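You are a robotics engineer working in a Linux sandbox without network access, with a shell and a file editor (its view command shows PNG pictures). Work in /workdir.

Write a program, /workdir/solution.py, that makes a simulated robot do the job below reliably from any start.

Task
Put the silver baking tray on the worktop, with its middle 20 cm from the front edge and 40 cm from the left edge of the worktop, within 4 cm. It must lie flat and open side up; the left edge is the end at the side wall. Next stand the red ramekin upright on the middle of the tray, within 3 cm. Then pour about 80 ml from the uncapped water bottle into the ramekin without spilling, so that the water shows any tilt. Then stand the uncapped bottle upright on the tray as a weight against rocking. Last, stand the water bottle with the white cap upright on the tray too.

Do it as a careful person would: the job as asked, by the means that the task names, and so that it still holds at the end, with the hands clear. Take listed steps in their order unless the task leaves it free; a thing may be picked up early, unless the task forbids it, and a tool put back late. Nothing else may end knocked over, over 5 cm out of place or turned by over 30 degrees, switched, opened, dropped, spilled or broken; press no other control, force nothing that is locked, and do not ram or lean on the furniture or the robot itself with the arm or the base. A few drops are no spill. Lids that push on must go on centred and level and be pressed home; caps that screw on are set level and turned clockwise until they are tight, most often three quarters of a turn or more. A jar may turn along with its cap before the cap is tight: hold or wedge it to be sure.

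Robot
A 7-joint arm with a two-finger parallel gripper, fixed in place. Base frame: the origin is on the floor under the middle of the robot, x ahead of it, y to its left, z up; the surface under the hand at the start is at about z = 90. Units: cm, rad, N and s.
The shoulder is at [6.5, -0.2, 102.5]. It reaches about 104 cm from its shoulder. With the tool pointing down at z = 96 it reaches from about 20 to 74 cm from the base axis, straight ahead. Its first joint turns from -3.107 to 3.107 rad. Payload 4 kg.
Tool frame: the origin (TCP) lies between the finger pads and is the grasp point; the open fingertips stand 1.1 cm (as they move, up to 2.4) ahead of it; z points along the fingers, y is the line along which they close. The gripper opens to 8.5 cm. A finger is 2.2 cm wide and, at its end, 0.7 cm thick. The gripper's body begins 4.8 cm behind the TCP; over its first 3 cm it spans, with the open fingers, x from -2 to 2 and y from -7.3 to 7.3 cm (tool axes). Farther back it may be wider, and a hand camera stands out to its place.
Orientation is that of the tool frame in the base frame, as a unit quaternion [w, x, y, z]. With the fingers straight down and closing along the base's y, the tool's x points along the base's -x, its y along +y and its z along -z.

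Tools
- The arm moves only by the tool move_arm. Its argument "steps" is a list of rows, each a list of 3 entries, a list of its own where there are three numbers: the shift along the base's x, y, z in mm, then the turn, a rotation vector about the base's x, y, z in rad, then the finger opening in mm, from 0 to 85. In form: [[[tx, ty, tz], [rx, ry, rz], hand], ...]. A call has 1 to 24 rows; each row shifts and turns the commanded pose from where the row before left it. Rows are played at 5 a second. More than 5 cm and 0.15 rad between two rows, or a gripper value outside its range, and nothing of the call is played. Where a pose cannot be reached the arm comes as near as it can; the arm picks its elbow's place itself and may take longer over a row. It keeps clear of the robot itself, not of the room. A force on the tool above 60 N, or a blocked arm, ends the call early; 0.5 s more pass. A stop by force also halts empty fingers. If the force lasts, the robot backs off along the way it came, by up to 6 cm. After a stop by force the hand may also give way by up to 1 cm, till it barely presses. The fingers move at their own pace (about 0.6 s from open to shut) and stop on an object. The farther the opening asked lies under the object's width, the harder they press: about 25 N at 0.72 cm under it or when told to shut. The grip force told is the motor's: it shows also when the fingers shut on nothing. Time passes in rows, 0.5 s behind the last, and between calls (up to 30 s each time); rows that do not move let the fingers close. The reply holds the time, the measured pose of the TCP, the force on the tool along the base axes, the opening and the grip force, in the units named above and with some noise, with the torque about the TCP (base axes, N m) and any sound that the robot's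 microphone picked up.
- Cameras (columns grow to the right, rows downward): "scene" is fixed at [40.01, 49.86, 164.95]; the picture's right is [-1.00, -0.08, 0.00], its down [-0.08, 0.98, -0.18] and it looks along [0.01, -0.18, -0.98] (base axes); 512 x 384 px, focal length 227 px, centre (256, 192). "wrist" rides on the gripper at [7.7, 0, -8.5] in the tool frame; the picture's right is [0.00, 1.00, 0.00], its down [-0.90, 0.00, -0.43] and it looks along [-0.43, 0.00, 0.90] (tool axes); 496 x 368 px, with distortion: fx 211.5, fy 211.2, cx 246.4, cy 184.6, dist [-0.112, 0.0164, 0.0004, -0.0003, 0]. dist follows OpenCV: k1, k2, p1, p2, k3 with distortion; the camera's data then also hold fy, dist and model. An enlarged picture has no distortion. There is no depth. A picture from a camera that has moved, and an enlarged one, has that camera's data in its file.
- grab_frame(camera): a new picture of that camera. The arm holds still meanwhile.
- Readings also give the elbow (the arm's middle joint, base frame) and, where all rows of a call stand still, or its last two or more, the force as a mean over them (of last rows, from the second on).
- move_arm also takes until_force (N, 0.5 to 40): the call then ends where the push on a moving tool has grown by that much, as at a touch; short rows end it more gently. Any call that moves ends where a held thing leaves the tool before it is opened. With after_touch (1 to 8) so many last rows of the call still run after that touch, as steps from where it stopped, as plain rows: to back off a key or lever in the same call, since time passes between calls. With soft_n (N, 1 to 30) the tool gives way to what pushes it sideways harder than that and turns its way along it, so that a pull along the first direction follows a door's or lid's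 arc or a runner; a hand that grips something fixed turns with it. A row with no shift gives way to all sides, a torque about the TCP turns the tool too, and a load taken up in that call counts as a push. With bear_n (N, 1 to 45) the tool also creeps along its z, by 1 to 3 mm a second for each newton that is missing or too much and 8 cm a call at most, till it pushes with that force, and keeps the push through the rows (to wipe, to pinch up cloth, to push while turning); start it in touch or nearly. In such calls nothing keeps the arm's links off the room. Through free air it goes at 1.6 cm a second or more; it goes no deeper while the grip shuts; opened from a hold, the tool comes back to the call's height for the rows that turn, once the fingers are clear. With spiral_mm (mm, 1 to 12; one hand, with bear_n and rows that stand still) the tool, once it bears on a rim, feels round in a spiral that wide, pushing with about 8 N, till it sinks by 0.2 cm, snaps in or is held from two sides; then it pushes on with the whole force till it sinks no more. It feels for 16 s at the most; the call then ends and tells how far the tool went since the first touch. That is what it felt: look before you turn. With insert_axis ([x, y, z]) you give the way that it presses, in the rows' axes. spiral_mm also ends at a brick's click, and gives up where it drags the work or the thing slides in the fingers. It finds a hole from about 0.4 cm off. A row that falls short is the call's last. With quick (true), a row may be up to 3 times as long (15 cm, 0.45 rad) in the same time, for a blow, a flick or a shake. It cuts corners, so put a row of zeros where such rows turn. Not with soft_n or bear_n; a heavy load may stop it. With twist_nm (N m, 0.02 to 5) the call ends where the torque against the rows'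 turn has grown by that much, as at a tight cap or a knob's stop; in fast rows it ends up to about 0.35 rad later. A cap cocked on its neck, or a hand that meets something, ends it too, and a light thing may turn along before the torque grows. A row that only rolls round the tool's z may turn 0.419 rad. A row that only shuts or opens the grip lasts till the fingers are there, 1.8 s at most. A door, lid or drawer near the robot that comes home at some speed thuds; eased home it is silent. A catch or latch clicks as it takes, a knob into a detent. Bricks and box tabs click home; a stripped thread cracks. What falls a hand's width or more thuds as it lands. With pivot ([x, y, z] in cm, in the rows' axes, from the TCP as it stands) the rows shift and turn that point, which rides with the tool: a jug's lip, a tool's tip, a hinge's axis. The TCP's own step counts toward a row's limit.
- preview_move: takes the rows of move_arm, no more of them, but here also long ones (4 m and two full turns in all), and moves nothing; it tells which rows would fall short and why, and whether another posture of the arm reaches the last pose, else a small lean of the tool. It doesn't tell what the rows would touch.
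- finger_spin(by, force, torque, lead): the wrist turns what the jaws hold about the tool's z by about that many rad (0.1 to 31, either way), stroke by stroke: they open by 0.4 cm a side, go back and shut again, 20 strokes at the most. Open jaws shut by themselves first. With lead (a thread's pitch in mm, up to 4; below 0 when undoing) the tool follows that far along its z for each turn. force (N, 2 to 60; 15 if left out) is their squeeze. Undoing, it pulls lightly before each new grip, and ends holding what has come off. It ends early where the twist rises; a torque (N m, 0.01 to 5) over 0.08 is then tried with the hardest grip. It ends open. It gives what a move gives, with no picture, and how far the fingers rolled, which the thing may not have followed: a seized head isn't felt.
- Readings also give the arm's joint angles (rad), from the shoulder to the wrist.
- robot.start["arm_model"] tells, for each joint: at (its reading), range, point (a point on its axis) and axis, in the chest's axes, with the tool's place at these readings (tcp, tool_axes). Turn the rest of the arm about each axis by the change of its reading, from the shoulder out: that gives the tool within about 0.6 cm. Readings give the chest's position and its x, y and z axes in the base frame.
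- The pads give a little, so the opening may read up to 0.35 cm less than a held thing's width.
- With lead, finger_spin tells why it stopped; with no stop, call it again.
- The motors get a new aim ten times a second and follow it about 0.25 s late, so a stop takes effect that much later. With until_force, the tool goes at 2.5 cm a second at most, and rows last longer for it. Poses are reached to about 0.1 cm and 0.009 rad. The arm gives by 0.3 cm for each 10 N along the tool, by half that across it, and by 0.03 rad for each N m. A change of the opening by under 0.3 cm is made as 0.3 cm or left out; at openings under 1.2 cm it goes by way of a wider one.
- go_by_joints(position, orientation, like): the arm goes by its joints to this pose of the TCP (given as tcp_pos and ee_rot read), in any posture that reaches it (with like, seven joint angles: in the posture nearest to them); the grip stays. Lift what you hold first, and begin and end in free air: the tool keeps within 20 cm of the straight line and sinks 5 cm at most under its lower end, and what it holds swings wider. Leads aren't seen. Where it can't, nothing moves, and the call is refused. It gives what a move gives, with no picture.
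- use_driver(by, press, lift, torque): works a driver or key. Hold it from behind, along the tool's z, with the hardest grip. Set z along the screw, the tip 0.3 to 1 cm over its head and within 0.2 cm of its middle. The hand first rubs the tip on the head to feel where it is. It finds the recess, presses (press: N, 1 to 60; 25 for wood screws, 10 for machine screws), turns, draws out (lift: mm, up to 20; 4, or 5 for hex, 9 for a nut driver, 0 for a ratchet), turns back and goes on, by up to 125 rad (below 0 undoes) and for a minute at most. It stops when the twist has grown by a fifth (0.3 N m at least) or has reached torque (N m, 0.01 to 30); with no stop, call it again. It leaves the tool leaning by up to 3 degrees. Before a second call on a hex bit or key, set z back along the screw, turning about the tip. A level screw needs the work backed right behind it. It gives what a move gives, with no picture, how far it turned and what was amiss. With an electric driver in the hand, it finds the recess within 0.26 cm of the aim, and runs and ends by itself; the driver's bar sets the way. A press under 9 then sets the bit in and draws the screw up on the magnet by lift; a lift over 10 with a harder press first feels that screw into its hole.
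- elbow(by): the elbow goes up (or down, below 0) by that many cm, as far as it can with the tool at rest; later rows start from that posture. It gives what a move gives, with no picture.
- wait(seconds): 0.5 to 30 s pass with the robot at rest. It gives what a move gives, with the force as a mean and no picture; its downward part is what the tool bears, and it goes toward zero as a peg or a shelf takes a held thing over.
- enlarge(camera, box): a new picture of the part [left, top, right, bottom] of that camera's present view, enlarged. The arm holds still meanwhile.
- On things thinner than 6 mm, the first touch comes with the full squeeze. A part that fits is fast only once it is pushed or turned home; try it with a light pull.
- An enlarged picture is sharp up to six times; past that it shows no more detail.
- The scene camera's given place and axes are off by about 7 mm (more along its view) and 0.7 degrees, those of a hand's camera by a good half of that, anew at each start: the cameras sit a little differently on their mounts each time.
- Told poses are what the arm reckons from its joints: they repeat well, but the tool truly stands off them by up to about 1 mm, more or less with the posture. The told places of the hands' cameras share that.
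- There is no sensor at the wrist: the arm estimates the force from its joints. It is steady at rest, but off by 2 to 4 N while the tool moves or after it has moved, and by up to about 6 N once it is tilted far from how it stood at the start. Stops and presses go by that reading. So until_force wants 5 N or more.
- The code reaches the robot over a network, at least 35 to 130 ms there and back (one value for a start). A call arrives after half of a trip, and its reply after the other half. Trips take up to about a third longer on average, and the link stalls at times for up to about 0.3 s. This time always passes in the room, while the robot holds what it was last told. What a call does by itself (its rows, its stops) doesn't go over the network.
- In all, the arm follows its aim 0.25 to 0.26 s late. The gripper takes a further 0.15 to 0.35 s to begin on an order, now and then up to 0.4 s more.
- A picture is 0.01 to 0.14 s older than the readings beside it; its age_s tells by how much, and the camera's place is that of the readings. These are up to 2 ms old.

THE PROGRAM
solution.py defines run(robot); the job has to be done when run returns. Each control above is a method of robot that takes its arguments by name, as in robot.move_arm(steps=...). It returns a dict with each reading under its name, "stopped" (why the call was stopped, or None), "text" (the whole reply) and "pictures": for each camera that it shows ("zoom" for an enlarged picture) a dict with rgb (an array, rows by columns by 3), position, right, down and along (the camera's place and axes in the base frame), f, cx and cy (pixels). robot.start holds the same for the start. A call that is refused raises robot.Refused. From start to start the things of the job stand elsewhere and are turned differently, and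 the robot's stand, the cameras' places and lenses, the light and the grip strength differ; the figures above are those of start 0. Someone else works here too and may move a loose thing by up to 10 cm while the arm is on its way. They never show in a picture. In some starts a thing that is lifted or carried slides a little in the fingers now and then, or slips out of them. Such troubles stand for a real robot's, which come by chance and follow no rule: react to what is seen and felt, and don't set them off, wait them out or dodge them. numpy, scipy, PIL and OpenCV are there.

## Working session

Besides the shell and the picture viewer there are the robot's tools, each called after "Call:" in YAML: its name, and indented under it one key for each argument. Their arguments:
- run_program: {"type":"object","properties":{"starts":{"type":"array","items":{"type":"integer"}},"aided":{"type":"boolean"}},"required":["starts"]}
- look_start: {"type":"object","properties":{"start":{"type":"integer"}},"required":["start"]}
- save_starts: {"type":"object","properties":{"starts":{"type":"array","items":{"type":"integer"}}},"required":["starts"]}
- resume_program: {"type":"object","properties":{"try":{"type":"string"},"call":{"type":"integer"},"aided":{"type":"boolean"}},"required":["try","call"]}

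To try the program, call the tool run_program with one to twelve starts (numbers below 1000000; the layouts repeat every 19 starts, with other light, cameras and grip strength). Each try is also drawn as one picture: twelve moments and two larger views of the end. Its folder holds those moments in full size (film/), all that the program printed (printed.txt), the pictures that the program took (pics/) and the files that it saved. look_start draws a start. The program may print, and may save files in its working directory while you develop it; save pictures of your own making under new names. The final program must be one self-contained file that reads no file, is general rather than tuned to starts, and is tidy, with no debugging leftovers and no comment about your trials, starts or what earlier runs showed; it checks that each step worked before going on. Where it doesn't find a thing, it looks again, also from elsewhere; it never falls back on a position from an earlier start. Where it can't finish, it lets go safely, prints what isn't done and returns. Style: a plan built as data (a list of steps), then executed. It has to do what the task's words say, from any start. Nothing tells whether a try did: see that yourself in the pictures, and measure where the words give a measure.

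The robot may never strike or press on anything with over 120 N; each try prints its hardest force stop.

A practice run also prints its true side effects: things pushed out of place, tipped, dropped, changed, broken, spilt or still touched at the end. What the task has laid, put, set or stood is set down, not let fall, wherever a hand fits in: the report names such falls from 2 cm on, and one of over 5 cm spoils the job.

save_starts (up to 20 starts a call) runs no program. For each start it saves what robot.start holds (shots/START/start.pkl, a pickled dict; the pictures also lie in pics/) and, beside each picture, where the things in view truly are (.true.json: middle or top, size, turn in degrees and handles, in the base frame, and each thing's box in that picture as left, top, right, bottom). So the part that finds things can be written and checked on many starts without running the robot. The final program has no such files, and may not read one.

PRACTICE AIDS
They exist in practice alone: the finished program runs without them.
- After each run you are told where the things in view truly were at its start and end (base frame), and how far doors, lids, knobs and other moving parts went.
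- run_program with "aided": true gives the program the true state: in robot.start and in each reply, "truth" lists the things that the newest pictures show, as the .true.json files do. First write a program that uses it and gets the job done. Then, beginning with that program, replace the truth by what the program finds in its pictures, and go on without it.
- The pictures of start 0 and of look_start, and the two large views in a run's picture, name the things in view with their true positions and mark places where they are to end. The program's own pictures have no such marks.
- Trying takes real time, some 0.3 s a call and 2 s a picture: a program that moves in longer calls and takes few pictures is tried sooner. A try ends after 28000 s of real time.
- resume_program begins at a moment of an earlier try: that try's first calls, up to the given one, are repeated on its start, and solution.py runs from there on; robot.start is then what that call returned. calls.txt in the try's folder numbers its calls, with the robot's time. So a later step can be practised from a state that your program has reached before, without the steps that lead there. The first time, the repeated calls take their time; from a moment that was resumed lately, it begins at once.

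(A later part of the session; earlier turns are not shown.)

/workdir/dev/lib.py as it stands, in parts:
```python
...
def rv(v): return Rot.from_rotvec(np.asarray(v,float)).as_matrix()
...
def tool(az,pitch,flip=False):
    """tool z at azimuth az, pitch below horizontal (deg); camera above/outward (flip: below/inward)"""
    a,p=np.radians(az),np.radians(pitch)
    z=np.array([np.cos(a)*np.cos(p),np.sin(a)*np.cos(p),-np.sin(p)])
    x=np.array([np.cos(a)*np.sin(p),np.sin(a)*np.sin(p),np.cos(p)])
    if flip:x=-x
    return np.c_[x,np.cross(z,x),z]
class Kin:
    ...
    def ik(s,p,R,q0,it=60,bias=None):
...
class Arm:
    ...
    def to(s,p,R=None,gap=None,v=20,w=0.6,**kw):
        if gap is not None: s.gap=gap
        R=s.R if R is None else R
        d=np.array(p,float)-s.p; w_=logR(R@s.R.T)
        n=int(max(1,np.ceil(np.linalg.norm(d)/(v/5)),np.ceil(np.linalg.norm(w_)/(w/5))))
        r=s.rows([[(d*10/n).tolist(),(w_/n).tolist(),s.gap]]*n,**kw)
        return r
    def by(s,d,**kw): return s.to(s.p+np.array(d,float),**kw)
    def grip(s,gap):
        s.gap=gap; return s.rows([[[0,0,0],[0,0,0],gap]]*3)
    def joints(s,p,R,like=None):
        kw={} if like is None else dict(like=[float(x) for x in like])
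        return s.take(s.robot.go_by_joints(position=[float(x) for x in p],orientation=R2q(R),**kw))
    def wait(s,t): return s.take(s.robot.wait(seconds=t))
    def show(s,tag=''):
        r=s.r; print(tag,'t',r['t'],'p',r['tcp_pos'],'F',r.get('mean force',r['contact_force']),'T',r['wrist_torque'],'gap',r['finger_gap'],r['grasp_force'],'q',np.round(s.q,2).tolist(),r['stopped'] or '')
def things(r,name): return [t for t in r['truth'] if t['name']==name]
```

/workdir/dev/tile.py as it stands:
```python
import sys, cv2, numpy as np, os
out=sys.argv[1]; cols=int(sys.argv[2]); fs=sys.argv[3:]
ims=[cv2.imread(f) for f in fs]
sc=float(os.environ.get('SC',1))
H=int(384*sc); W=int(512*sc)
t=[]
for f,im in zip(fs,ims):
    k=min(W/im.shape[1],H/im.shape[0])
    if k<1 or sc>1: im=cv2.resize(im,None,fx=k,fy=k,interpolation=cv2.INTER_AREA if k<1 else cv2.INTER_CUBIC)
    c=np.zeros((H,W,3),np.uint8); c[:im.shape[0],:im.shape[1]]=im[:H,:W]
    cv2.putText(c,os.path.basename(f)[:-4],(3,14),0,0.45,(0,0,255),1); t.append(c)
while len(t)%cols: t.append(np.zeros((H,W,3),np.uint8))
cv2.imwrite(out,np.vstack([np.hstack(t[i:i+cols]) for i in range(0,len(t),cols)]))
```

View /workdir/dev/t.png

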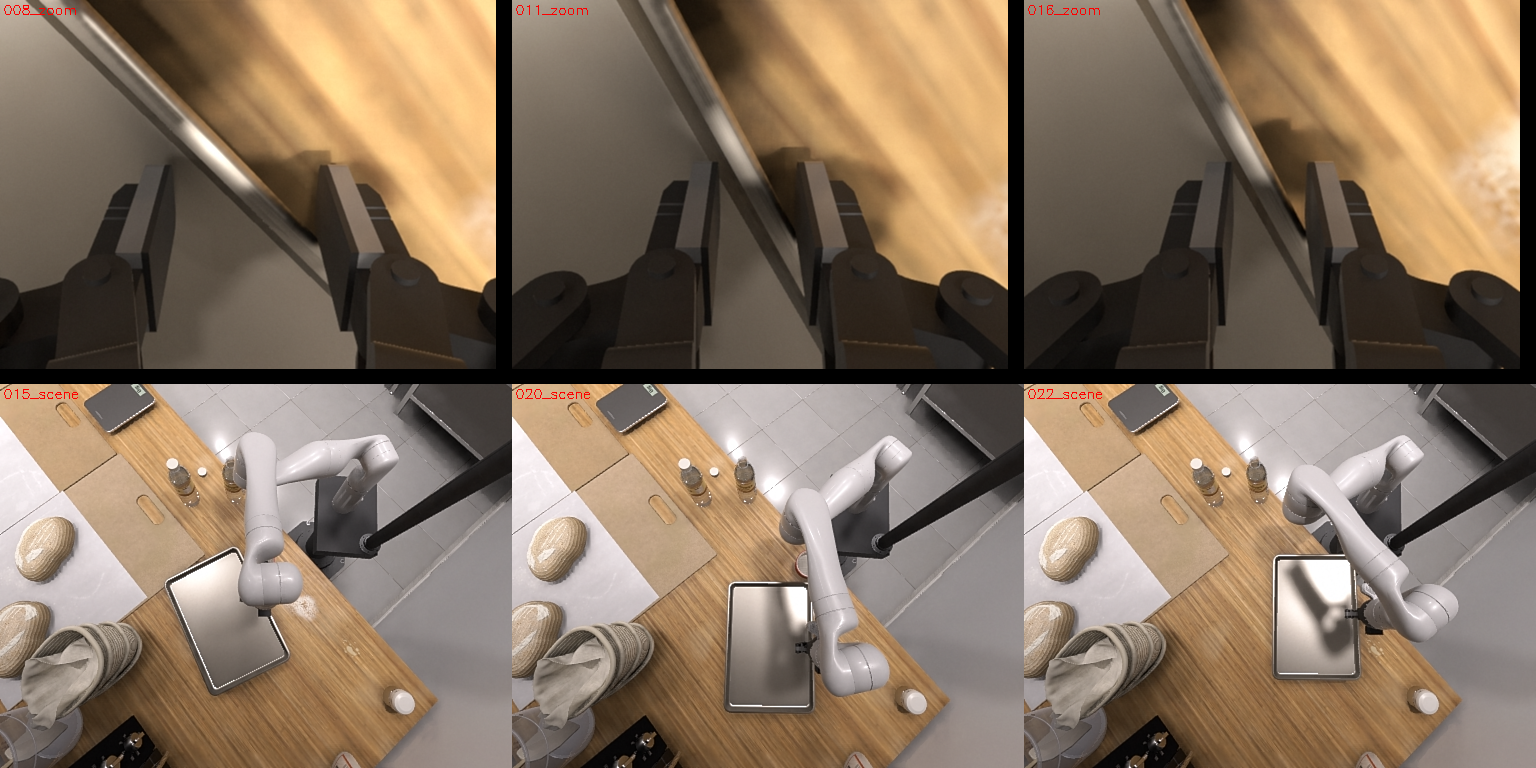

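```bash
cd /workdir
cat > dev/kin1.py <<'E'
import pickle; from lib import *
k=Kin(pickle.load(open('/workdir/shots/0/start.pkl','rb')))
def best(p,R):
    out=[]
    az=np.arctan2(p[1]-31*R[1,2],p[0]-31*R[0,2]-6)
    for q5 in(0,1.2,-1.2,2.4,-2.4):
      for q6 in (1,-1):
        q,e=k.ik(np.array(p,float),R,[az,0.3,0,1.6,q5,q6,0],it=80)
        if e<0.1:
            m=np.minimum(q-k.rng[:,0],k.rng[:,1]-q).min()
            out.append((abs(q[2])+.2*abs(q[4])+.2*abs(q[6])-min(m,.4),m,q,k.fk(q)[2][3]))
    out.sort(key=lambda o:o[0]); return out
if __name__=='__main__':
  np.set_printoptions(precision=2,suppress=True)
  for name,p,az,pit in [('look',[30,30,125],45,65),('tray',[37,45,93],135,90),('tray',[15,47,93],135,90)]+[('bottle',[46,10,98],az,15) for az in(45,60,75,90,105,-45,-30)]+[('pre',[46-10*np.cos(np.radians(az)),10-10*np.sin(np.radians(az)),100],az,15) for az in(60,75,90,105,-45)]+[('ram',[24,50,102],az,15) for az in(0,20,45,70,90,110,135)]:
    o=best(p,tool(az,pit)); print(name,np.round(p),az,pit,[(round(x[1],2),x[2],x[3].round()) for x in o[:1]])
E
cd dev; python3 kin1.py
```

```text
look [ 30  30 125] 45 65 [(np.float64(0.62), array([ 0.97, -0.11,  0.02,  1.4 ,  0.07,  1.42, -0.16]), array([  4.,  -4., 144.]))]
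tray [37 45 93] 135 90 [(np.float64(0.86), array([ 1.  ,  0.65,  0.06,  1.31, -0.04,  1.18,  1.42]), array([ 20.,  21., 136.]))]
tray [15 47 93] 135 90 [(np.float64(0.95), array([ 1.44,  0.51,  0.09,  1.58, -0.05,  1.06,  1.02]), array([  9.,  20., 139.]))]
bottle [46 10 98] 45 15 []
bottle [46 10 98] 60 15 [(np.float64(0.18), array([-0.58,  0.61, -0.01,  2.35,  1.66, -1.31, -0.19]), array([ 26., -14., 137.]))]
bottle [46 10 98] 75 15 [(np.float64(0.43), array([-0.54,  0.67, -0.01,  2.1 ,  1.92, -1.41, -0.36]), array([ 28., -14., 135.]))]
bottle [46 10 98] 90 15 [(np.float64(0.47), array([-0.46,  0.75,  0.01,  1.86,  2.1 , -1.57, -0.47]), array([ 32., -13., 133.]))]
bottle [46 10 98] 105 15 [(np.float64(0.31), array([-0.39,  0.85, -0.02,  1.61,  2.24, -1.73, -0.55]), array([ 35., -12., 130.]))]
bottle [46 10 98] -45 15 [(np.float64(0.39), array([ 1.03,  0.66,  0.01,  2.14, -1.88, -1.4 ,  0.34]), array([ 20.,  22., 136.]))]
bottle [46 10 98] -30 15 [(np.float64(0.14), array([ 1.05,  0.6 ,  0.  ,  2.39, -1.62, -1.31,  0.16]), array([ 18.,  21., 137.]))]
pre [ 41.   1. 100.] 60 15 [(np.float64(0.25), array([-0.91,  0.56, -0.03,  2.28,  2.  , -1.41, -0.29]), array([ 19., -18., 138.]))]
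pre [ 43.   0. 100.] 75 15 [(np.float64(0.48), array([-0.78,  0.67, -0.01,  1.97,  2.14, -1.56, -0.44]), array([ 24., -19., 136.]))]
pre [ 46.   0. 100.] 90 15 [(np.float64(0.3), array([-0.64,  0.79, -0.  ,  1.66,  2.24, -1.74, -0.55]), array([ 30., -18., 132.]))]
pre [ 49.   0. 100.] 105 15 [(np.float64(0.11), array([-0.53,  0.92, -0.02,  1.33,  2.32, -1.93, -0.64]), array([ 35., -17., 128.]))]
pre [ 39.  17. 100.] -45 15 [(np.float64(0.5), array([ 1.28,  0.65,  0.01,  2.01, -2.12, -1.54,  0.42]), array([ 14.,  24., 136.]))]
ram [ 24  50 102] 0 15 [(np.float64(0.52), array([ 1.83,  0.77,  0.04,  1.6 , -1.93, -1.52,  0.75]), array([ -1.,  29., 133.]))]
ram [ 24  50 102] 20 15 [(np.float64(0.56), array([ 1.85,  0.62,  0.05,  1.97, -1.63, -1.27,  0.58]), array([ -0.,  24., 137.]))]
ram [ 24  50 102] 45 15 [(np.float64(0.18), array([ 1.71,  0.47,  0.04,  2.35, -0.98, -1.11,  0.26]), array([  4.,  19., 140.]))]
ram [ 24  50 102] 70 15 [(np.float64(0.0), array([ 1.22,  0.42, -0.01,  2.53, -0.  , -1.12,  0.  ]), array([ 12.,  16., 141.]))]
ram [ 24  50 102] 90 15 [(np.float64(0.12), array([ 0.8 ,  0.46, -0.05,  2.41,  0.8 , -1.09, -0.19]), array([ 19.,  13., 140.]))]
ram [ 24  50 102] 110 15 [(np.float64(0.39), array([ 0.62,  0.55, -0.05,  2.14,  1.41, -1.18, -0.46]), array([ 24.,  12., 138.]))]
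ram [ 24  50 102] 135 15 [(np.float64(0.59), array([ 0.61,  0.73, -0.03,  1.7 ,  1.87, -1.45, -0.71]), array([ 29.,  16., 134.]))]
```

```bash
cd /workdir; cat >> dev/lib.py <<'E'
def zoom_at(robot,cam,pic,P,half):
    d=np.array(P,float)-pic['position']; z=d@pic['along']; x=d@pic['right']/z; y=d@pic['down']/z
    if 'dist' in pic:
        r2=x*x+y*y; k=1+pic['dist'][0]*r2+pic['dist'][1]*r2*r2; x*=k;y*=k
    u=pic['cx']+pic['f']*x; v=pic['cy']+pic['f']*y; h=half*pic['f']/z
    H,W=pic['rgb'].shape[:2]
    return robot.enlarge(camera=cam,box=[int(max(0,u-h*4/3)),int(max(0,v-h)),int(min(W,u+h*4/3)),int(min(H,v+h))])
E
cat > solution.py <<'E'
import sys; sys.path.insert(0,'/workdir/dev')
from lib import *
def run(robot):
    a=Arm(robot)
    tr=things(robot.start,'baking tray')[0]
    c=np.array(tr['centre']); v=np.array([.7071,.7071,0]); u=np.array([.7071,-.7071,0])
    we=np.array(things(robot.start,'worktop end')[0]['top']); goal=we-6*v
    def T(tag):
        r=robot.grab_frame(camera='scene'); a.show(tag); print('    ',[(t['name'],t['centre'],t['yaw'],t['tilt']) for t in r['truth'] if t['name'] in('baking tray','ramekin')])
    a.by([0,0,6])
    a.joints([30,30,125],tool(45,65),like=[.97,-.1,0,1.4,0,1.4,-.16]); a.show('look'); robot.grab_frame(camera='wrist')
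    g=c-v*13.0; g[2]=100
    R=tool(135,90)
    a.to(g+[0,0,10],R,gap=40); a.to(g,R); T('above')
    g[2]=93.0
    a.to(g,R,v=5); T('down'); robot.enlarge(camera='wrist',box=[150,130,350,290])
    a.grip(0); T('grip'); robot.enlarge(camera='wrist',box=[150,130,350,290])
    a.to(g+[0,0,.3],R,v=3); T('lift')
    a.to(g+[0,0,.3]+u*((goal-c)@u),R,v=8); T('left')
    a.to((g+goal-c)*[1,1,0]+[0,0,93.3],R,v=8); T('fwd')
    a.by([0,0,-.3],v=3); T('down')
    a.grip(40); T('open'); a.by([0,0,10]); T('up')
    rk=things(robot.start,'ramekin')[0]; c=np.array(rk['centre'])
    g=c-v*4.2; g[2]=102
    a.to(g,R); T('above'); robot.grab_frame(camera='wrist')
    g[2]=94.2
    a.to(g,R,v=5); T('down');robot.enlarge(camera='wrist',box=[100,100,400,320])
    a.grip(0); T('grip'); robot.enlarge(camera='wrist',box=[100,100,400,320])
    a.by([0,0,3.5],v=5); T('lift'); robot.enlarge(camera='wrist',box=[100,100,400,320])
    g=goal-v*4.2; g[2]=a.p[2]
    a.to(g,R,v=10); T('over')
    a.by([0,0,-3.1],v=3); T('set')
    a.grip(40); T('open'); a.by([0,0,22],gap=85); T('up'); robot.grab_frame(camera='wrist')
E
```

```text
(no output)
```

Call:
run_program:
  starts: [0]
  aided: true

```text
start 0: the program ran to its end; ended at 46 s after 45 calls; force stops 0; side effects: none; picture: runs/006_start0/film.png
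truly, at the start (base frame, cm): baking tray middle [46.6, 53.8, 90.9], turned -45.0 degrees; worktop end top [28.3, 60.8, 90.0], turned -45.0 degrees; ramekin middle [39.4, 33.2, 92.3], turned -135.0 degrees; baking sheet top [46.6, 53.8, 90.4], turned -45.0 degrees; water bottle middle [49.5, 9.5, 99.6], turned 172.0 degrees; water bottle middle [64.8, 12.0, 99.6], turned 117.0 degrees
truly, at the end (base frame, cm): baking tray middle [24.1, 56.4, 90.9], turned -45.0 degrees; worktop end top [28.3, 60.8, 90.0], turned -45.0 degrees; ramekin middle [23.9, 56.5, 92.7], turned -133.0 degrees; baking sheet top [24.1, 56.4, 90.4], turned -45.0 degrees; water bottle middle [49.5, 9.5, 99.6], turned 172.0 degrees; water bottle middle [64.8, 12.0, 99.6], turned 117.0 degrees; kitchen timer middle [-4.3, 70.7, 91.7], turned -30.0 degrees; spray bottle middle [11.3, 91.9, 103.5], turned -115.0 degrees
truly, parts that move: dial turns from 0 (shut) to 355 (open) degrees: 0 at the start, 0 to 0 on the way, 0 at the end
p 1.12 25.0 q [1.31, 0.52, -0.11, 1.55, 0.06, 1.08, 0.92] 
     [('baking tray', [24.1, 56.4, 90.9], -45.0, 0), ('ramekin', [39.4, 33.2, 92.3], -135.0, 0)]
open t 26.4 p [14.9, 47.36, 92.98] F [0.7, 0.25, -0.26] T [0.01, 0.27, 0.05] gap 3.97 0.0 q [1.31, 0.52, -0.11, 1.55, 0.06, 1.08, 0.92] 
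     [('baking tray', [24.1, 56.4, 90.9], -45.0, 0), ('ramekin', [39.4, 33.2, 92.3], -135.0, 0)]
up t 27.8 p [14.89, 47.32, 103.07] F [0.6, 0.1, 0.4] T [-0.1, 0.16, 0.08] gap 3.97 0.1 q [1.3, 0.44, -0.13, 1.35, 0.06, 1.36, 0.92] 
     [('baking tray', [24.1, 56.4, 90.9], -45.0, 0), ('ramekin', [39.4, 33.2, 92.3], -135.0, 0)]
above t 29.9 p [36.5, 30.26, 101.98] F [0.0, -0.7, 1.2] T [0.06, 0.17, 0.02] gap 3.97 0.1 q [0.77, 0.32, -0.01, 1.56, 0.0, 1.26, 1.58] 
     [('baking tray', [24.1, 56.4, 90.9], -45.0, 0), ('ramekin', [39.4, 33.2, 92.3], -135.0, 0)]
down t 32.3 p [36.37, 30.27, 94.14] F [-0.7, -1.5, -0.1] T [0.11, 0.07, 0.01] gap 3.97 0.0 q [0.77, 0.39, -0.02, 1.72, 0.01, 1.03, 1.56] 
     [('baking tray', [24.1, 56.4, 90.9], -45.0, 0), ('ramekin', [39.4, 33.2, 92.3], -135.0, 0)]
grip t 34.3 p [36.38, 30.26, 94.33] F [0.25, -0.18, 0.63] T [0.28, -0.15, 0.11] gap 0.77 24.7 q [0.76, 0.38, -0.02, 1.73, 0.01, 1.02, 1.57] 
     [('baking tray', [24.1, 56.4, 90.9], -45.0, 0), ('ramekin', [39.2, 33.1, 92.4], -133.0, 1)]
lift t 36.0 p [36.34, 30.26, 97.72] F [-0.6, -0.7, -2.6] T [0.08, 0.15, -0.13] gap 0.77 24.9 q [0.76, 0.35, -0.03, 1.66, 0.01, 1.13, 1.56] 
     [('baking tray', [24.1, 56.4, 90.9], -45.0, 0), ('ramekin', [39.2, 33.1, 95.7], -133.0, 3)]
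over t 39.6 p [21.04, 53.67, 97.67] F [0.4, -0.3, -2.7] T [0.1, 0.29, -0.01] gap 0.77 25.1 q [1.26, 0.64, -0.06, 1.17, 0.04, 1.32, 1.04] 
     [('baking tray', [24.1, 56.4, 90.9], -45.0, 0), ('ramekin', [23.9, 56.5, 95.6], -133.0, 3)]
set t 41.5 p [21.15, 53.67, 94.76] F [0.4, -1.7, 3.0] T [0.18, 0.21, 0.02] gap 0.77 24.2 q [1.26, 0.66, -0.06, 1.24, 0.04, 1.23, 1.03] 
     [('baking tray', [24.1, 56.4, 90.9], -45.0, 0), ('ramekin', [24.0, 56.5, 92.8], -133.0, 1)]
open t 43.6 p [21.13, 53.64, 94.77] F [0.39, -1.46, 1.52] T [0.14, 0.26, 0.03] gap 4.0 0.2 q [1.26, 0.66, -0.06, 1.24, 0.04, 1.23, 1.03] 
     [('baking tray', [24.1, 56.4, 90.9], -45.0, 0), ('ramekin', [23.9, 56.5, 92.7], -133.0, 0)]
up t 45.5 p [21.14, 53.65, 116.6] F [-1.0, 0.1, -0.1] T [-0.04, -0.08, 0.06] gap 8.51 0.0 q [1.27, 0.69, -0.08, 0.47, 0.05, 1.97, 1.04] 
     [('baking tray', [24.1, 56.4, 90.9], -45.0, 0), ('ramekin', [23.9, 56.5, 92.7], -133.0, 0)]
```

```bash
cd /workdir; sed -n 1,20p runs/006_start0/printed.txt | cut -c1-170 | grep -v "^ " ; cat > solution.py <<'E'
import sys,pickle; sys.path.insert(0,'/workdir/dev')
from lib import *
def run(robot):
    a=Arm(robot); s0=pickle.load(open('/workdir/shots/0/start.pkl','rb')); a.kin=Kin(s0); sc=s0['pictures']['scene']
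    b=np.array([49.5,9.5,90]); ram=np.array([23.9,56.5,90.4])
    def T(tag):
        a.show(tag); print('    ',[(t['name'],t['centre'],t['yaw'],t['tilt']) for t in a.r['truth'] if t['name'] in('water bottle','ramekin')][:2])
    az=80; R=tool(az,18); d=np.array([np.cos(np.radians(az)),np.sin(np.radians(az)),0])
    a.to([33,20,122],tool(60,70)); a.show()
    p=b-d*12+[0,0,27]
    q,e=a.kin.ik(p,R,[-.8,.5,0,1.8,-1,1.5,2.7]); print(q,e)
    a.joints(p,R,like=q); a.show('pre')
    a.to(b-d*12+[0,0,10],R); a.show('low')
    w=robot.grab_frame(camera='wrist')['pictures']['wrist']; zoom_at(robot,'wrist',w,b+[0,0,13],8)
    a.to(b-d*5+[0,0,9],R); w=robot.grab_frame(camera='wrist')['pictures']['wrist']; zoom_at(robot,'wrist',w,b+[0,0,14],5)
    a.to(b+d*0.0+[0,0,9],R,v=5); robot.grab_frame(camera='wrist'); zoom_at(robot,'scene',sc,b+[0,0,10],15); T('at')
    a.grip(0); T('grip'); robot.grab_frame(camera='wrist'); robot.enlarge(camera='wrist',box=[0,0,496,368])
    for k in range(2):
        a.by([0,0,.3],v=2); a.wait(1); a.wait(3); T('lift')
        a.grip(85); a.wait(3); T('open'); a.by([0,0,-.3],v=2); a.grip(0)
    a.by([0,0,4],v=4); T('lift')
E
```

```text
look t 7.9 p [29.97, 29.97, 124.97] F [0.3, -0.3, 1.0] T [0.05, 0.17, 0.08] gap 8.51 0.1 q [0.97, -0.12, 0.02, 1.4, 0.08, 1.42, -0.17] 
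above t 12.8 p [37.44, 44.54, 100.14] F [0.2, -2.8, 0.9] T [0.41, 0.29, 0.0] gap 4.03 0.2 q [0.9, 0.6, -0.1, 1.17, 0.06, 1.38, 1.36] 
down t 15.1 p [37.42, 44.65, 92.91] F [-0.2, -0.4, -0.4] T [0.05, 0.06, -0.04] gap 4.03 0.0 q [0.89, 0.66, -0.11, 1.31, 0.07, 1.18, 1.35] 
grip t 16.9 p [37.43, 44.61, 92.99] F [0.78, -0.84, 0.75] T [0.07, -0.02, 0.18] gap 1.12 25.0 q [0.9, 0.65, -0.11, 1.32, 0.07, 1.17, 1.34] 
lift t 18.0 p [37.36, 44.68, 93.17] F [1.2, -0.7, -2.6] T [0.25, 0.1, 0.03] gap 1.12 24.9 q [0.9, 0.65, -0.11, 1.31, 0.07, 1.18, 1.34] 
left t 21.1 p [24.77, 57.26, 93.35] F [0.5, -2.3, -2.7] T [0.35, -0.07, -0.15] gap 1.12 24.4 q [1.19, 0.79, -0.13, 1.04, 0.09, 1.31, 1.06] 
fwd t 23.8 p [14.85, 47.35, 93.3] F [0.6, -0.2, -2.1] T [0.17, 0.05, -0.05] gap 1.12 24.7 q [1.31, 0.52, -0.11, 1.55, 0.06, 1.09, 0.92] 
down t 24.7 p [14.89, 47.36, 93.07] F [-0.1, -0.4, -0.7] T [0.25, 0.1, 0.07] gap 1.12 25.0 q [1.31, 0.52, -0.11, 1.55, 0.06, 1.08, 0.92] 
open t 26.4 p [14.9, 47.36, 92.98] F [0.7, 0.25, -0.26] T [0.01, 0.27, 0.05] gap 3.97 0.0 q [1.31, 0.52, -0.11, 1.55, 0.06, 1.08, 0.92] 
up t 27.8 p [14.89, 47.32, 103.07] F [0.6, 0.1, 0.4] T [-0.1, 0.16, 0.08] gap 3.97 0.1 q [1.3, 0.44, -0.13, 1.35, 0.06, 1.36, 0.92] 
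above t 29.9 p [36.5, 30.26, 101.98] F [0.0, -0.7, 1.2] T [0.06, 0.17, 0.02] gap 3.97 0.1 q [0.77, 0.32, -0.01, 1.56, 0.0, 1.26, 1.58] 
```

Call:
resume_program:
  try: "006_start0"
  call: 45
  aided: true

```text
start 0: the program ran to its end; ended at 93 s after 29 calls; force stops 0; side effects: water is still touched; picture: runs/007_start0/film.png
truly, at the start (base frame, cm): baking tray middle [46.6, 53.8, 90.9], turned -45.0 degrees; worktop end top [28.3, 60.8, 90.0], turned -45.0 degrees; ramekin middle [39.4, 33.2, 92.3], turned -135.0 degrees; baking sheet top [46.6, 53.8, 90.4], turned -45.0 degrees; water bottle middle [49.5, 9.5, 99.6], turned 172.0 degrees; water bottle middle [64.8, 12.0, 99.6], turned 117.0 degrees
truly, at the end (base frame, cm): baking tray middle [24.1, 56.4, 90.9], turned -45.0 degrees; worktop end top [28.3, 60.8, 90.0], turned -45.0 degrees; ramekin middle [23.9, 56.5, 92.7], turned -133.0 degrees; baking sheet top [24.1, 56.4, 90.4], turned -45.0 degrees; water bottle middle [49.5, 9.7, 103.6], turned 172.0 degrees; water bottle middle [64.8, 12.0, 99.6], turned 117.0 degrees; bottle cap middle [64.8, 12.0, 108.9], turned 117.0 degrees; bottle cap middle [62.2, 1.4, 90.7], turned -45.0 degrees
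truly, parts that move: dial turns from 0 (shut) to 355 (open) degrees: 0 at the start, 0 to 0 on the way, 0 at the end; right tin cupboard door turns from 0 (shut) to 85 (open) degrees: 0 at the start, 0 to 0 on the way, 0 at the end; top tool unit drawer slides from 0 (shut) to 475 (open) mm: 0 at the start, 0 to 0 on the way, 0 at the end
 t 48.8 p [32.98, 20.03, 121.97] F [-0.2, -0.2, -1.4] T [0.0, 0.1, -0.01] gap 8.51 0.0 q [0.83, -0.17, 0.28, 1.51, -0.12, 1.49, 0.49] 
[-0.74307171  0.48200539 -0.04366533  1.5244464  -1.02225509  1.87357595
  2.1721829 ] 0.011386331203096395
pre t 54.4 p [47.4, -2.34, 116.98] F [-0.7, 0.3, 0.2] T [0.05, 0.13, 0.05] gap 8.51 0.1 q [-0.73, 0.48, -0.03, 1.52, -1.02, 1.88, 2.17] 
low t 56.2 p [47.41, -2.29, 100.01] F [0.3, 0.1, 0.3] T [0.03, 0.14, 0.24] gap 8.51 0.1 q [-0.74, 0.73, -0.04, 1.73, -0.95, 1.62, 2.55] 
at t 59.2 p [49.54, 9.44, 98.92] F [-0.5, -0.9, 0.5] T [0.14, 0.1, 0.15] gap 8.51 0.1 q [-0.56, 0.69, -0.13, 1.9, -1.11, 1.38, 2.57] 
     [('ramekin', [23.9, 56.5, 92.7], -133.0, 0), ('water bottle', [49.5, 9.5, 99.6], 172.0, 0)]
grip t 61.8 p [49.55, 9.43, 99.03] F [-0.26, -2.01, 2.0] T [0.19, 0.13, 0.19] gap 5.92 24.7 q [-0.56, 0.69, -0.14, 1.9, -1.11, 1.39, 2.57] 
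     [('ramekin', [23.9, 56.5, 92.7], -133.0, 0), ('water bottle', [49.5, 9.5, 99.6], 172.0, 0)]
lift t 67.9 p [49.55, 9.47, 99.19] F [-0.61, -1.98, -3.82] T [0.22, 0.09, 0.15] gap 5.92 24.3 q [-0.56, 0.68, -0.14, 1.9, -1.11, 1.39, 2.57] 
     [('ramekin', [23.9, 56.5, 92.7], -133.0, 0), ('water bottle', [49.5, 9.6, 99.8], 172.0, 0)]
open t 73.7 p [49.56, 9.49, 99.21] F [-0.43, -0.99, -0.09] T [0.19, 0.04, 0.16] gap 8.51 0.1 q [-0.56, 0.68, -0.14, 1.9, -1.11, 1.39, 2.57] 
     [('ramekin', [23.9, 56.5, 92.7], -133.0, 0), ('water bottle', [49.5, 9.6, 99.6], 172.0, 0)]
lift t 82.6 p [49.55, 9.44, 99.22] F [-0.77, -0.46, -5.02] T [0.29, 0.14, -0.01] gap 5.92 24.4 q [-0.57, 0.68, -0.14, 1.9, -1.11, 1.39, 2.57] 
     [('ramekin', [23.9, 56.5, 92.7], -133.0, 0), ('water bottle', [49.5, 9.6, 99.8], 172.0, 0)]
open t 88.3 p [49.56, 9.46, 99.23] F [0.31, -0.77, -0.26] T [0.17, 0.26, 0.11] gap 8.51 0.0 q [-0.57, 0.68, -0.14, 1.9, -1.11, 1.39, 2.57] 
     [('ramekin', [23.9, 56.5, 92.7], -133.0, 0), ('water bottle', [49.5, 9.6, 99.6], 172.0, 0)]
lift t 93.0 p [49.52, 9.47, 103.02] F [0.2, 1.1, -5.1] T [0.09, 0.09, 0.0] gap 5.92 24.8 q [-0.57, 0.6, -0.14, 1.87, -1.1, 1.43, 2.47] 
     [('ramekin', [23.9, 56.5, 92.7], -133.0, 0), ('water bottle', [49.5, 9.7, 103.6], 172.0, 0)]
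```

```bash
cd /workdir; ls runs/007_start0/pics/*.png | xargs -n1 basename | tr '\n' ' '; tail -3 runs/007_start0/calls.txt; python3 dev/tile.py dev/t.png 3 $(ls runs/007_start0/pics/*.png | tail -8)
```

```text
053_wrist.png 058_wrist.png 059_zoom.png 061_wrist.png 062_zoom.png 064_wrist.png 065_zoom.png 068_wrist.png 069_zoom.png 72 89.1 s move_arm
73 91.4 s move_arm
74 93.0 s move_arm
```

View /workdir/dev/t.png

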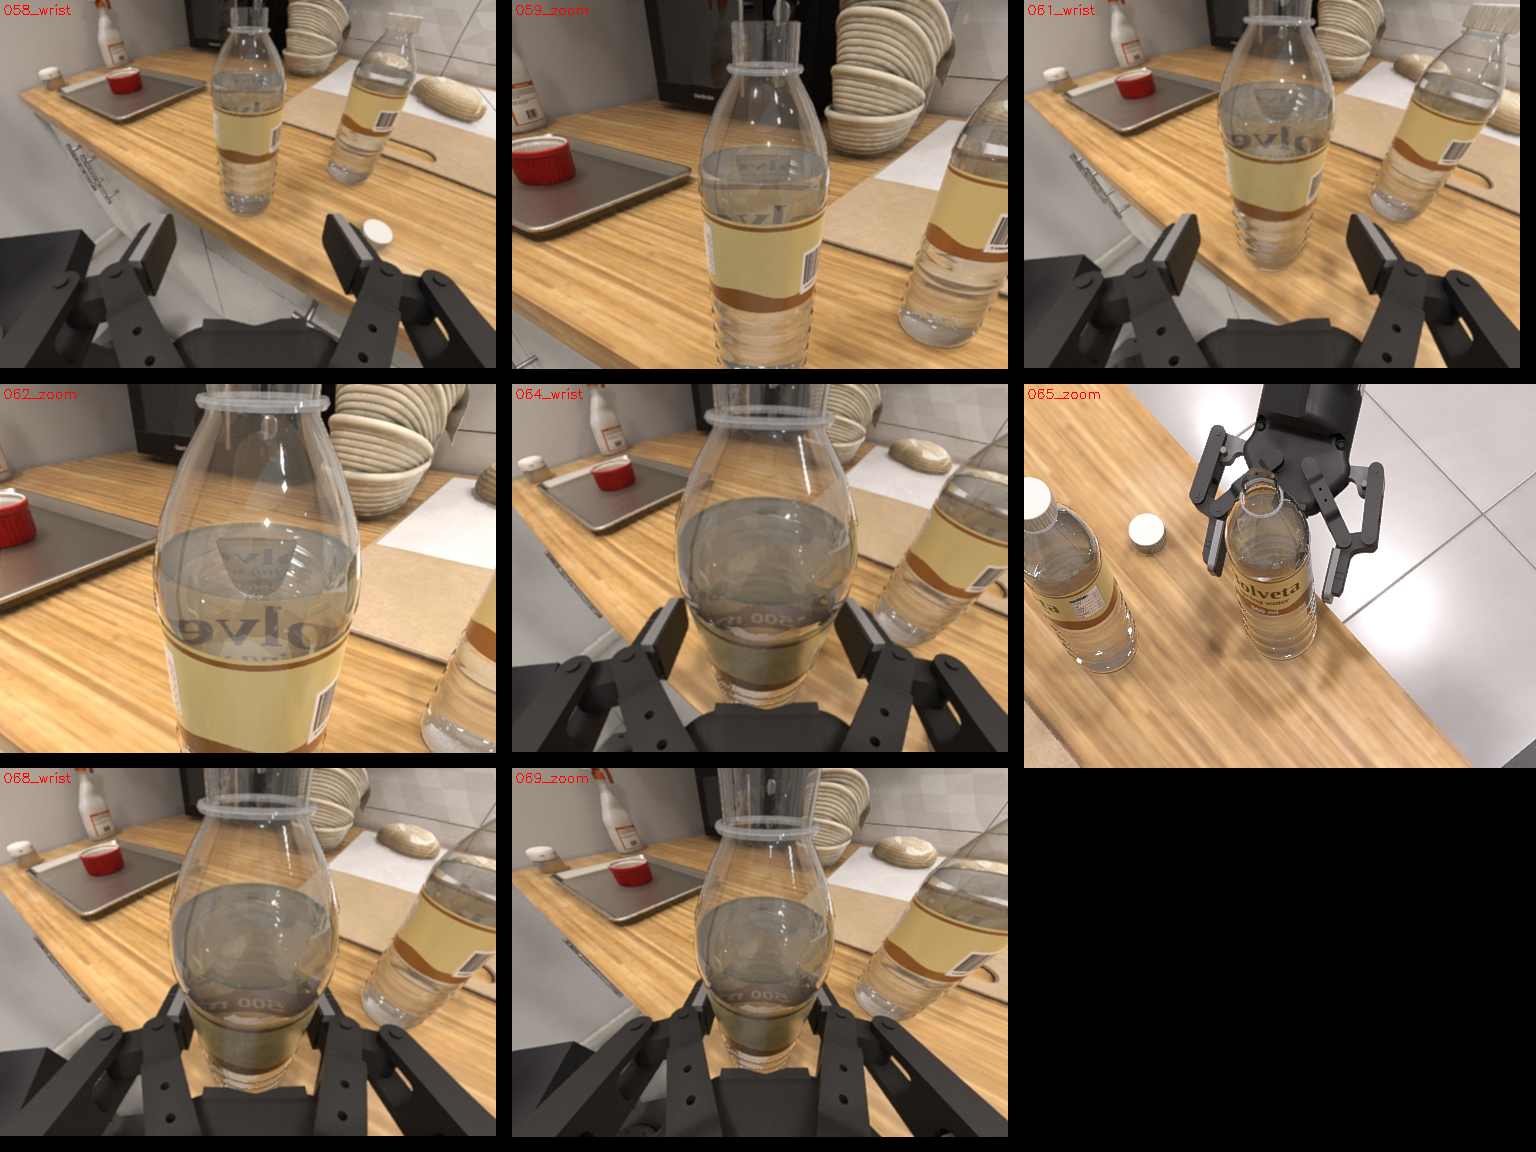

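```bash
cd /workdir; cat runs/007_start0/pics/06[48]_wrist.json; echo; cat > solution.py <<'E'
import sys,pickle; sys.path.insert(0,'/workdir/dev')
from lib import *
def run(robot):
    a=Arm(robot); a.gap=0; s0=pickle.load(open('/workdir/shots/0/start.pkl','rb')); a.kin=Kin(s0); sc=s0['pictures']['scene']
    ram=np.array([23.9,56.5,90.4])
    def T(tag):
        a.show(tag); print('    ',[(t['name'],t['centre'],t['yaw'],t['tilt']) for t in a.r['truth'] if t['name'] in('water bottle','ramekin')][:2])
    az=105; R0=tool(az,18); d=np.array([np.cos(np.radians(az)),np.sin(np.radians(az)),0]); ax=np.cross([0,0,1],d)
    lip=np.array([0,0,19.3-9])+d*1.15   # from the TCP, upright
    def pose(th,back=1.5):
        t=np.radians(th); Q=rv(ax*t)
        low=19.3*np.cos(t)+(3.1-1.15)*np.sin(t)    # lip above the lowest point of the bottle
        z=max(92.6+low,97.5)
        L=ram-d*back; L[2]=z
        return L-Q@lip,Q@R0
    a.to(a.p+[0,0,2],a.R); 
    p,R=pose(0,5)
    a.to([40,25,105],tool(90,18),v=10); a.to([p[0],p[1],105],R,v=10); a.to(p,R); T('there')
    robot.grab_frame(camera='wrist'); zoom_at(robot,'scene',sc,ram+[0,0,5],12)
    for th in (10,20,30,40,50,56,60,63,66,69,72,75,78):
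        a.to(*pose(th,1.5+max(0,50-th)/50*3.5),w=0.25); f0=a.r['contact_force'][2]; fs=[f0]
        if th>=56:
            for k in range(4): a.wait(1); fs.append(a.r['mean force'][2])
            robot.grab_frame(camera='wrist'); zoom_at(robot,'scene',sc,ram+[0,0,5],8)
        T('th %d %s'%(th,fs))
    for th in (60,40,20,0): a.to(*pose(th,1.5+max(0,50-th)/50*3.5),w=0.4)
    a.wait(2); robot.grab_frame(camera='wrist');zoom_at(robot,'scene',sc,ram+[0,0,3],6); T('up')
E
```

```text
{"position": [48.54, 3.9, 108.9], "right": [0.9851, -0.1722, -0.0003], "down": [-0.1189, -0.6789, -0.7245], "along": [0.1246, 0.7137, -0.6893], "f": 211.5, "cx": 246.4, "cy": 184.6, "fy": 211.2, "dist": [-0.112, 0.0164, 0.0004, -0.0003, 0], "model": "radial", "age_s": 0.046}{"position": [48.57, 3.9, 109.01], "right": [0.9853, -0.1709, -0.0021], "down": [-0.1191, -0.6775, -0.7259], "along": [0.1226, 0.7154, -0.6879], "f": 211.5, "cx": 246.4, "cy": 184.6, "fy": 211.2, "dist": [-0.112, 0.0164, 0.0004, -0.0003, 0], "model": "radial", "age_s": 0.054}
```

Call:
resume_program:
  try: "007_start0"
  call: 74
  aided: true

```text
start 0: the program ran to its end; ended at 179 s after 74 calls; force stops 0; side effects: water is still touched; picture: runs/008_start0/film.png
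truly, at the start (base frame, cm): baking tray middle [46.6, 53.8, 90.9], turned -45.0 degrees; worktop end top [28.3, 60.8, 90.0], turned -45.0 degrees; ramekin middle [39.4, 33.2, 92.3], turned -135.0 degrees; baking sheet top [46.6, 53.8, 90.4], turned -45.0 degrees; water bottle middle [49.5, 9.5, 99.6], turned 172.0 degrees; water bottle middle [64.8, 12.0, 99.6], turned 117.0 degrees
truly, at the end (base frame, cm): baking tray middle [24.1, 56.4, 90.9], turned -45.0 degrees; worktop end top [28.3, 60.8, 90.0], turned -45.0 degrees; ramekin middle [23.2, 58.4, 92.7], turned -134.0 degrees; baking sheet top [24.1, 56.4, 90.4], turned -45.0 degrees; water bottle middle [25.7, 49.7, 103.7], turned -159.0 degrees; water bottle middle [64.8, 12.0, 99.6], turned 117.0 degrees; dial middle [-4.3, 70.7, 94.8], turned to 0.0 degrees (shut 0.0, open 355.0); kitchen timer middle [-4.3, 70.7, 91.7], turned -30.0 degrees; spray bottle middle [11.3, 91.9, 103.5], turned -115.0 degrees
truly, parts that move: dial turns from 0 (shut) to 355 (open) degrees: 0 at the start, 0 to 0 on the way, 0 at the end
.2, 47.7, 102.7], -160.0, 36)]
th 56 [-2.9, -2.84, -2.8, -2.82, -2.82] t 116.0 p [26.72, 46.13, 100.29] F [-0.92, -0.47, -2.82] T [0.09, 0.03, 0.06] gap 5.89 24.2 q [0.94, 0.37, -0.11, 1.59, -0.19, 0.99, 0.88] 
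     [('ramekin', [23.3, 57.7, 92.7], -135.0, 0), ('water bottle', [26.4, 47.3, 102.2], -160.0, 41)]
th 60 [-2.9, -3.39, -3.37, -3.34, -3.36] t 123.7 p [26.75, 45.9, 99.79] F [0.18, 0.08, -3.36] T [0.0, 0.08, 0.07] gap 5.89 23.7 q [1.0, 0.4, -0.09, 1.54, -0.12, 1.06, 0.81] 
     [('ramekin', [23.3, 57.7, 92.7], -135.0, 0), ('water bottle', [26.4, 47.2, 101.6], -161.0, 46)]
th 63 [-3.7, -3.62, -3.62, -3.61, -3.63] t 131.1 p [26.82, 45.63, 99.46] F [-0.01, -0.8, -3.63] T [0.01, 0.07, 0.04] gap 5.89 23.8 q [1.02, 0.42, -0.08, 1.51, -0.09, 1.1, 0.78] 
     [('ramekin', [23.3, 57.7, 92.7], -135.0, 0), ('water bottle', [26.4, 47.0, 101.2], -160.0, 48)]
th 66 [-3.5, -3.88, -3.88, -3.87, -3.85] t 138.7 p [26.8, 45.58, 99.07] F [0.35, 0.77, -3.85] T [-0.11, 0.02, 0.07] gap 5.89 23.3 q [1.05, 0.45, -0.06, 1.47, -0.04, 1.15, 0.74] 
     [('ramekin', [23.3, 57.7, 92.7], -135.0, 0), ('water bottle', [26.4, 47.0, 100.7], -161.0, 51)]
th 69 [-2.5, -2.43, -2.44, -2.46, -2.48] t 146.4 p [26.82, 45.3, 98.74] F [-0.21, 0.24, -2.48] T [-0.13, 0.08, 0.11] gap 5.89 23.9 q [1.08, 0.47, -0.05, 1.44, -0.01, 1.19, 0.71] 
     [('ramekin', [23.3, 57.7, 92.7], -135.0, 0), ('water bottle', [26.4, 46.8, 100.3], -161.0, 54)]
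th 72 [-3.1, -3.45, -3.44, -3.45, -3.43] t 154.0 p [26.98, 45.28, 98.28] F [-0.17, -0.78, -3.43] T [0.14, 0.01, 0.09] gap 5.89 23.9 q [1.11, 0.5, -0.04, 1.4, 0.02, 1.24, 0.67] 
     [('ramekin', [23.3, 57.7, 92.7], -135.0, 0), ('water bottle', [26.5, 46.9, 99.8], -162.0, 58)]
th 75 [-2.7, -2.68, -2.67, -2.67, -2.67] t 161.7 p [26.96, 45.15, 97.94] F [0.54, -0.98, -2.67] T [0.16, 0.14, -0.05] gap 5.89 23.8 q [1.13, 0.53, -0.04, 1.36, 0.04, 1.29, 0.66] 
     [('ramekin', [23.3, 57.7, 92.7], -135.0, 0), ('water bottle', [26.5, 46.8, 99.3], -162.0, 60)]
th 78 [-4.1, -4.23, -4.21, -4.2, -4.22] t 169.3 p [26.96, 45.1, 97.52] F [1.34, -0.63, -4.22] T [0.12, 0.25, 0.08] gap 5.89 23.7 q [1.16, 0.56, -0.02, 1.32, 0.08, 1.34, 0.63] 
     [('ramekin', [23.3, 57.7, 92.7], -135.0, 0), ('water bottle', [26.5, 46.9, 98.8], -162.0, 64)]
up t 178.6 p [25.58, 50.54, 101.64] F [-1.78, -0.27, -3.8] T [0.06, 0.12, -0.17] gap 5.89 23.6 q [0.24, 0.6, -0.61, 2.14, -1.77, 0.77, 2.74] 
     [('ramekin', [23.2, 58.4, 92.7], -134.0, 0), ('water bottle', [25.7, 49.7, 103.7], -159.0, 14)]
```

```bash
cd /workdir; head -6 runs/008_start0/printed.txt | cut -c1-150; ls runs/008_start0/pics/*.png | xargs -n1 basename | tr '\n' ' '; python3 dev/tile.py dev/t.png 3 $(ls runs/008_start0/pics/*.png | tail -6)
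```

```text
there t 101.0 p [25.59, 50.44, 102.72] F [-0.8, -6.1, 20.2] T [-0.09, 0.44, 0.15] gap 5.92 25.0 q [0.27, 0.58, -0.56, 2.15, -1.79, 0.83, 2.74] 
     [('ramekin', [23.9, 56.5, 92.7], -133.0, 0), ('water bottle', [25.6, 50.2, 104.5], -161.0, 5)]
th 10 [18.3] t 102.6 p [25.89, 49.37, 101.96] F [1.2, -9.1, 18.3] T [-0.01, 0.09, 0.06] gap 5.89 24.8 q [0.31, 0.45, -0.52, 2.06, -1.48, 0.69, 2.34] 
     [('ramekin', [24.0, 55.6, 94.2], -134.0, 25), ('water bottle', [26.0, 48.9, 104.1], -158.0, 4)]
th 20 [-3.7] t 104.1 p [25.84, 48.87, 101.11] F [0.0, 0.3, -3.7] T [-0.06, 0.18, 0.1] gap 5.89 23.7 q [0.43, 0.38, -0.44, 1.99, -1.18, 0.64, 1.95] 
     [('ramekin', [23.3, 57.7, 92.7], -135.0, 0), ('water bottle', [25.8, 48.8, 103.3], -159.0, 6)]
097_wrist.png 098_zoom.png 112_wrist.png 113_zoom.png 120_wrist.png 121_zoom.png 128_wrist.png 129_zoom.png 136_wrist.png 137_zoom.png 144_wrist.png 145_zoom.png 152_wrist.png 153_zoom.png 160_wrist.png 161_zoom.png 168_wrist.png 169_zoom.png 176_wrist.png 177_zoom.png 
```

View /workdir/dev/t.png

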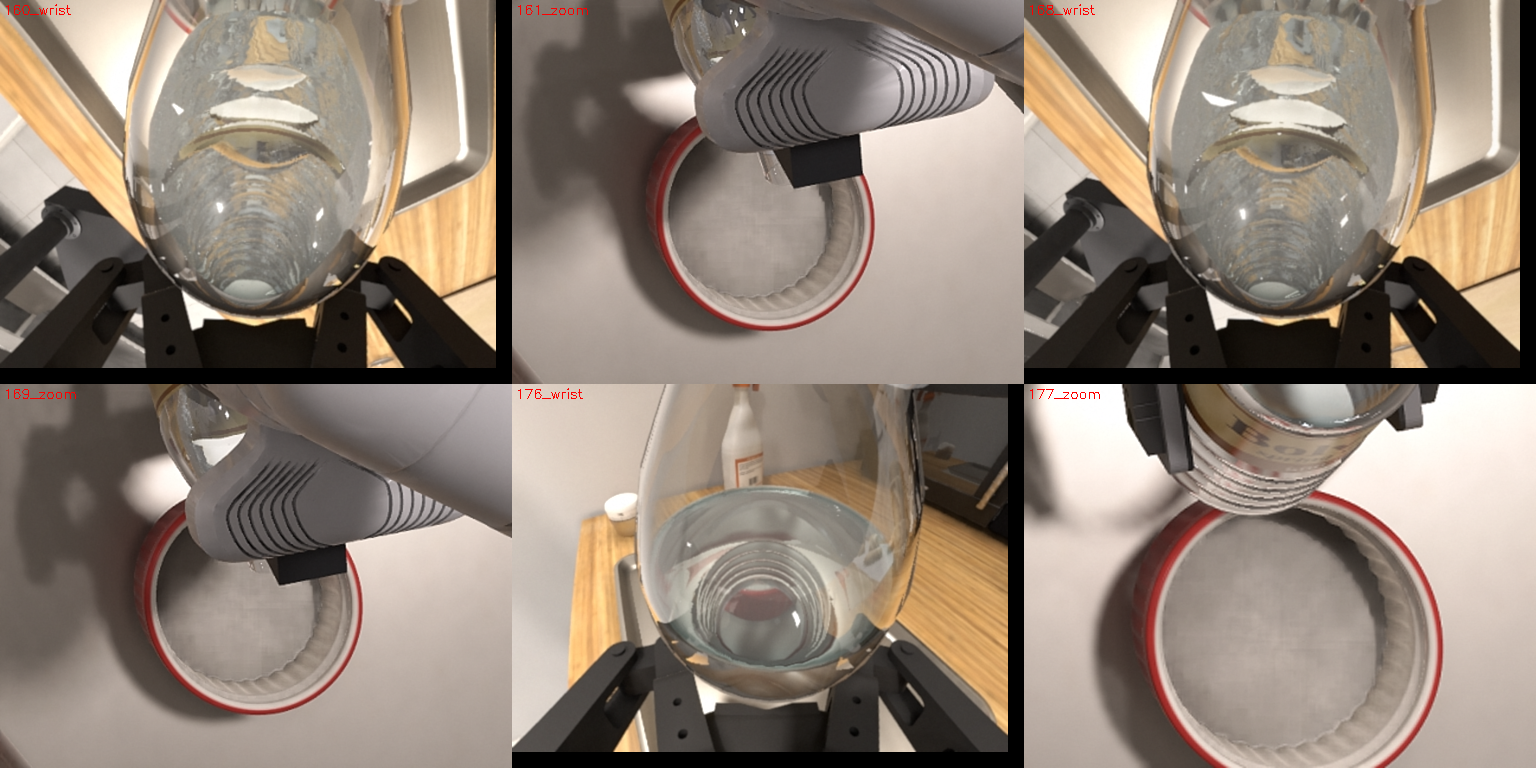

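```bash
cd /workdir; python3 - <<'E'
s=open('solution.py').read()
s=s.replace("z=max(92.6+low,97.5)","z=max(92.0+low,97.5)")
s=s.replace("pose(0,5)","pose(0,8)").replace("1.5+max(0,50-th)/50*3.5","1.5+max(0,50-th)/50*6.5")
s=s.replace("(10,20,30,40,50,56,60,63,66,69,72,75,78)","(10,20,30,40,50,60,64,68,71,74,77,80)").replace("th>=56","th>=64")
s=s.replace("print('    ',[(t['name'],t['centre'],t['yaw'],t['tilt']) for t in a.r['truth'] if t['name'] in('water bottle','ramekin')][:2])","print('    ',[(t['centre'],t['tilt']) for t in a.r['truth'] if t['name'] in('water bottle','ramekin')][:2])")
s+='''
    p=a.p.copy(); R=a.R.copy()
    side=np.cross([0,0,1],d)
    for off in (side*9+d*3, side*8+d*6+[0,0,4],-side*8+d*1+[0,0,4]):
        a.to(a.p+[0,0,5]); a.to(p+off+[0,0,5],R); a.to(p+off,R); w=robot.grab_frame(camera='wrist')['pictures']['wrist']; zoom_at(robot,'wrist',w,ram+[0,0,3],6); T('look')
'''
open('solution.py','w').write(s)
E
```

```text
(no output)
```

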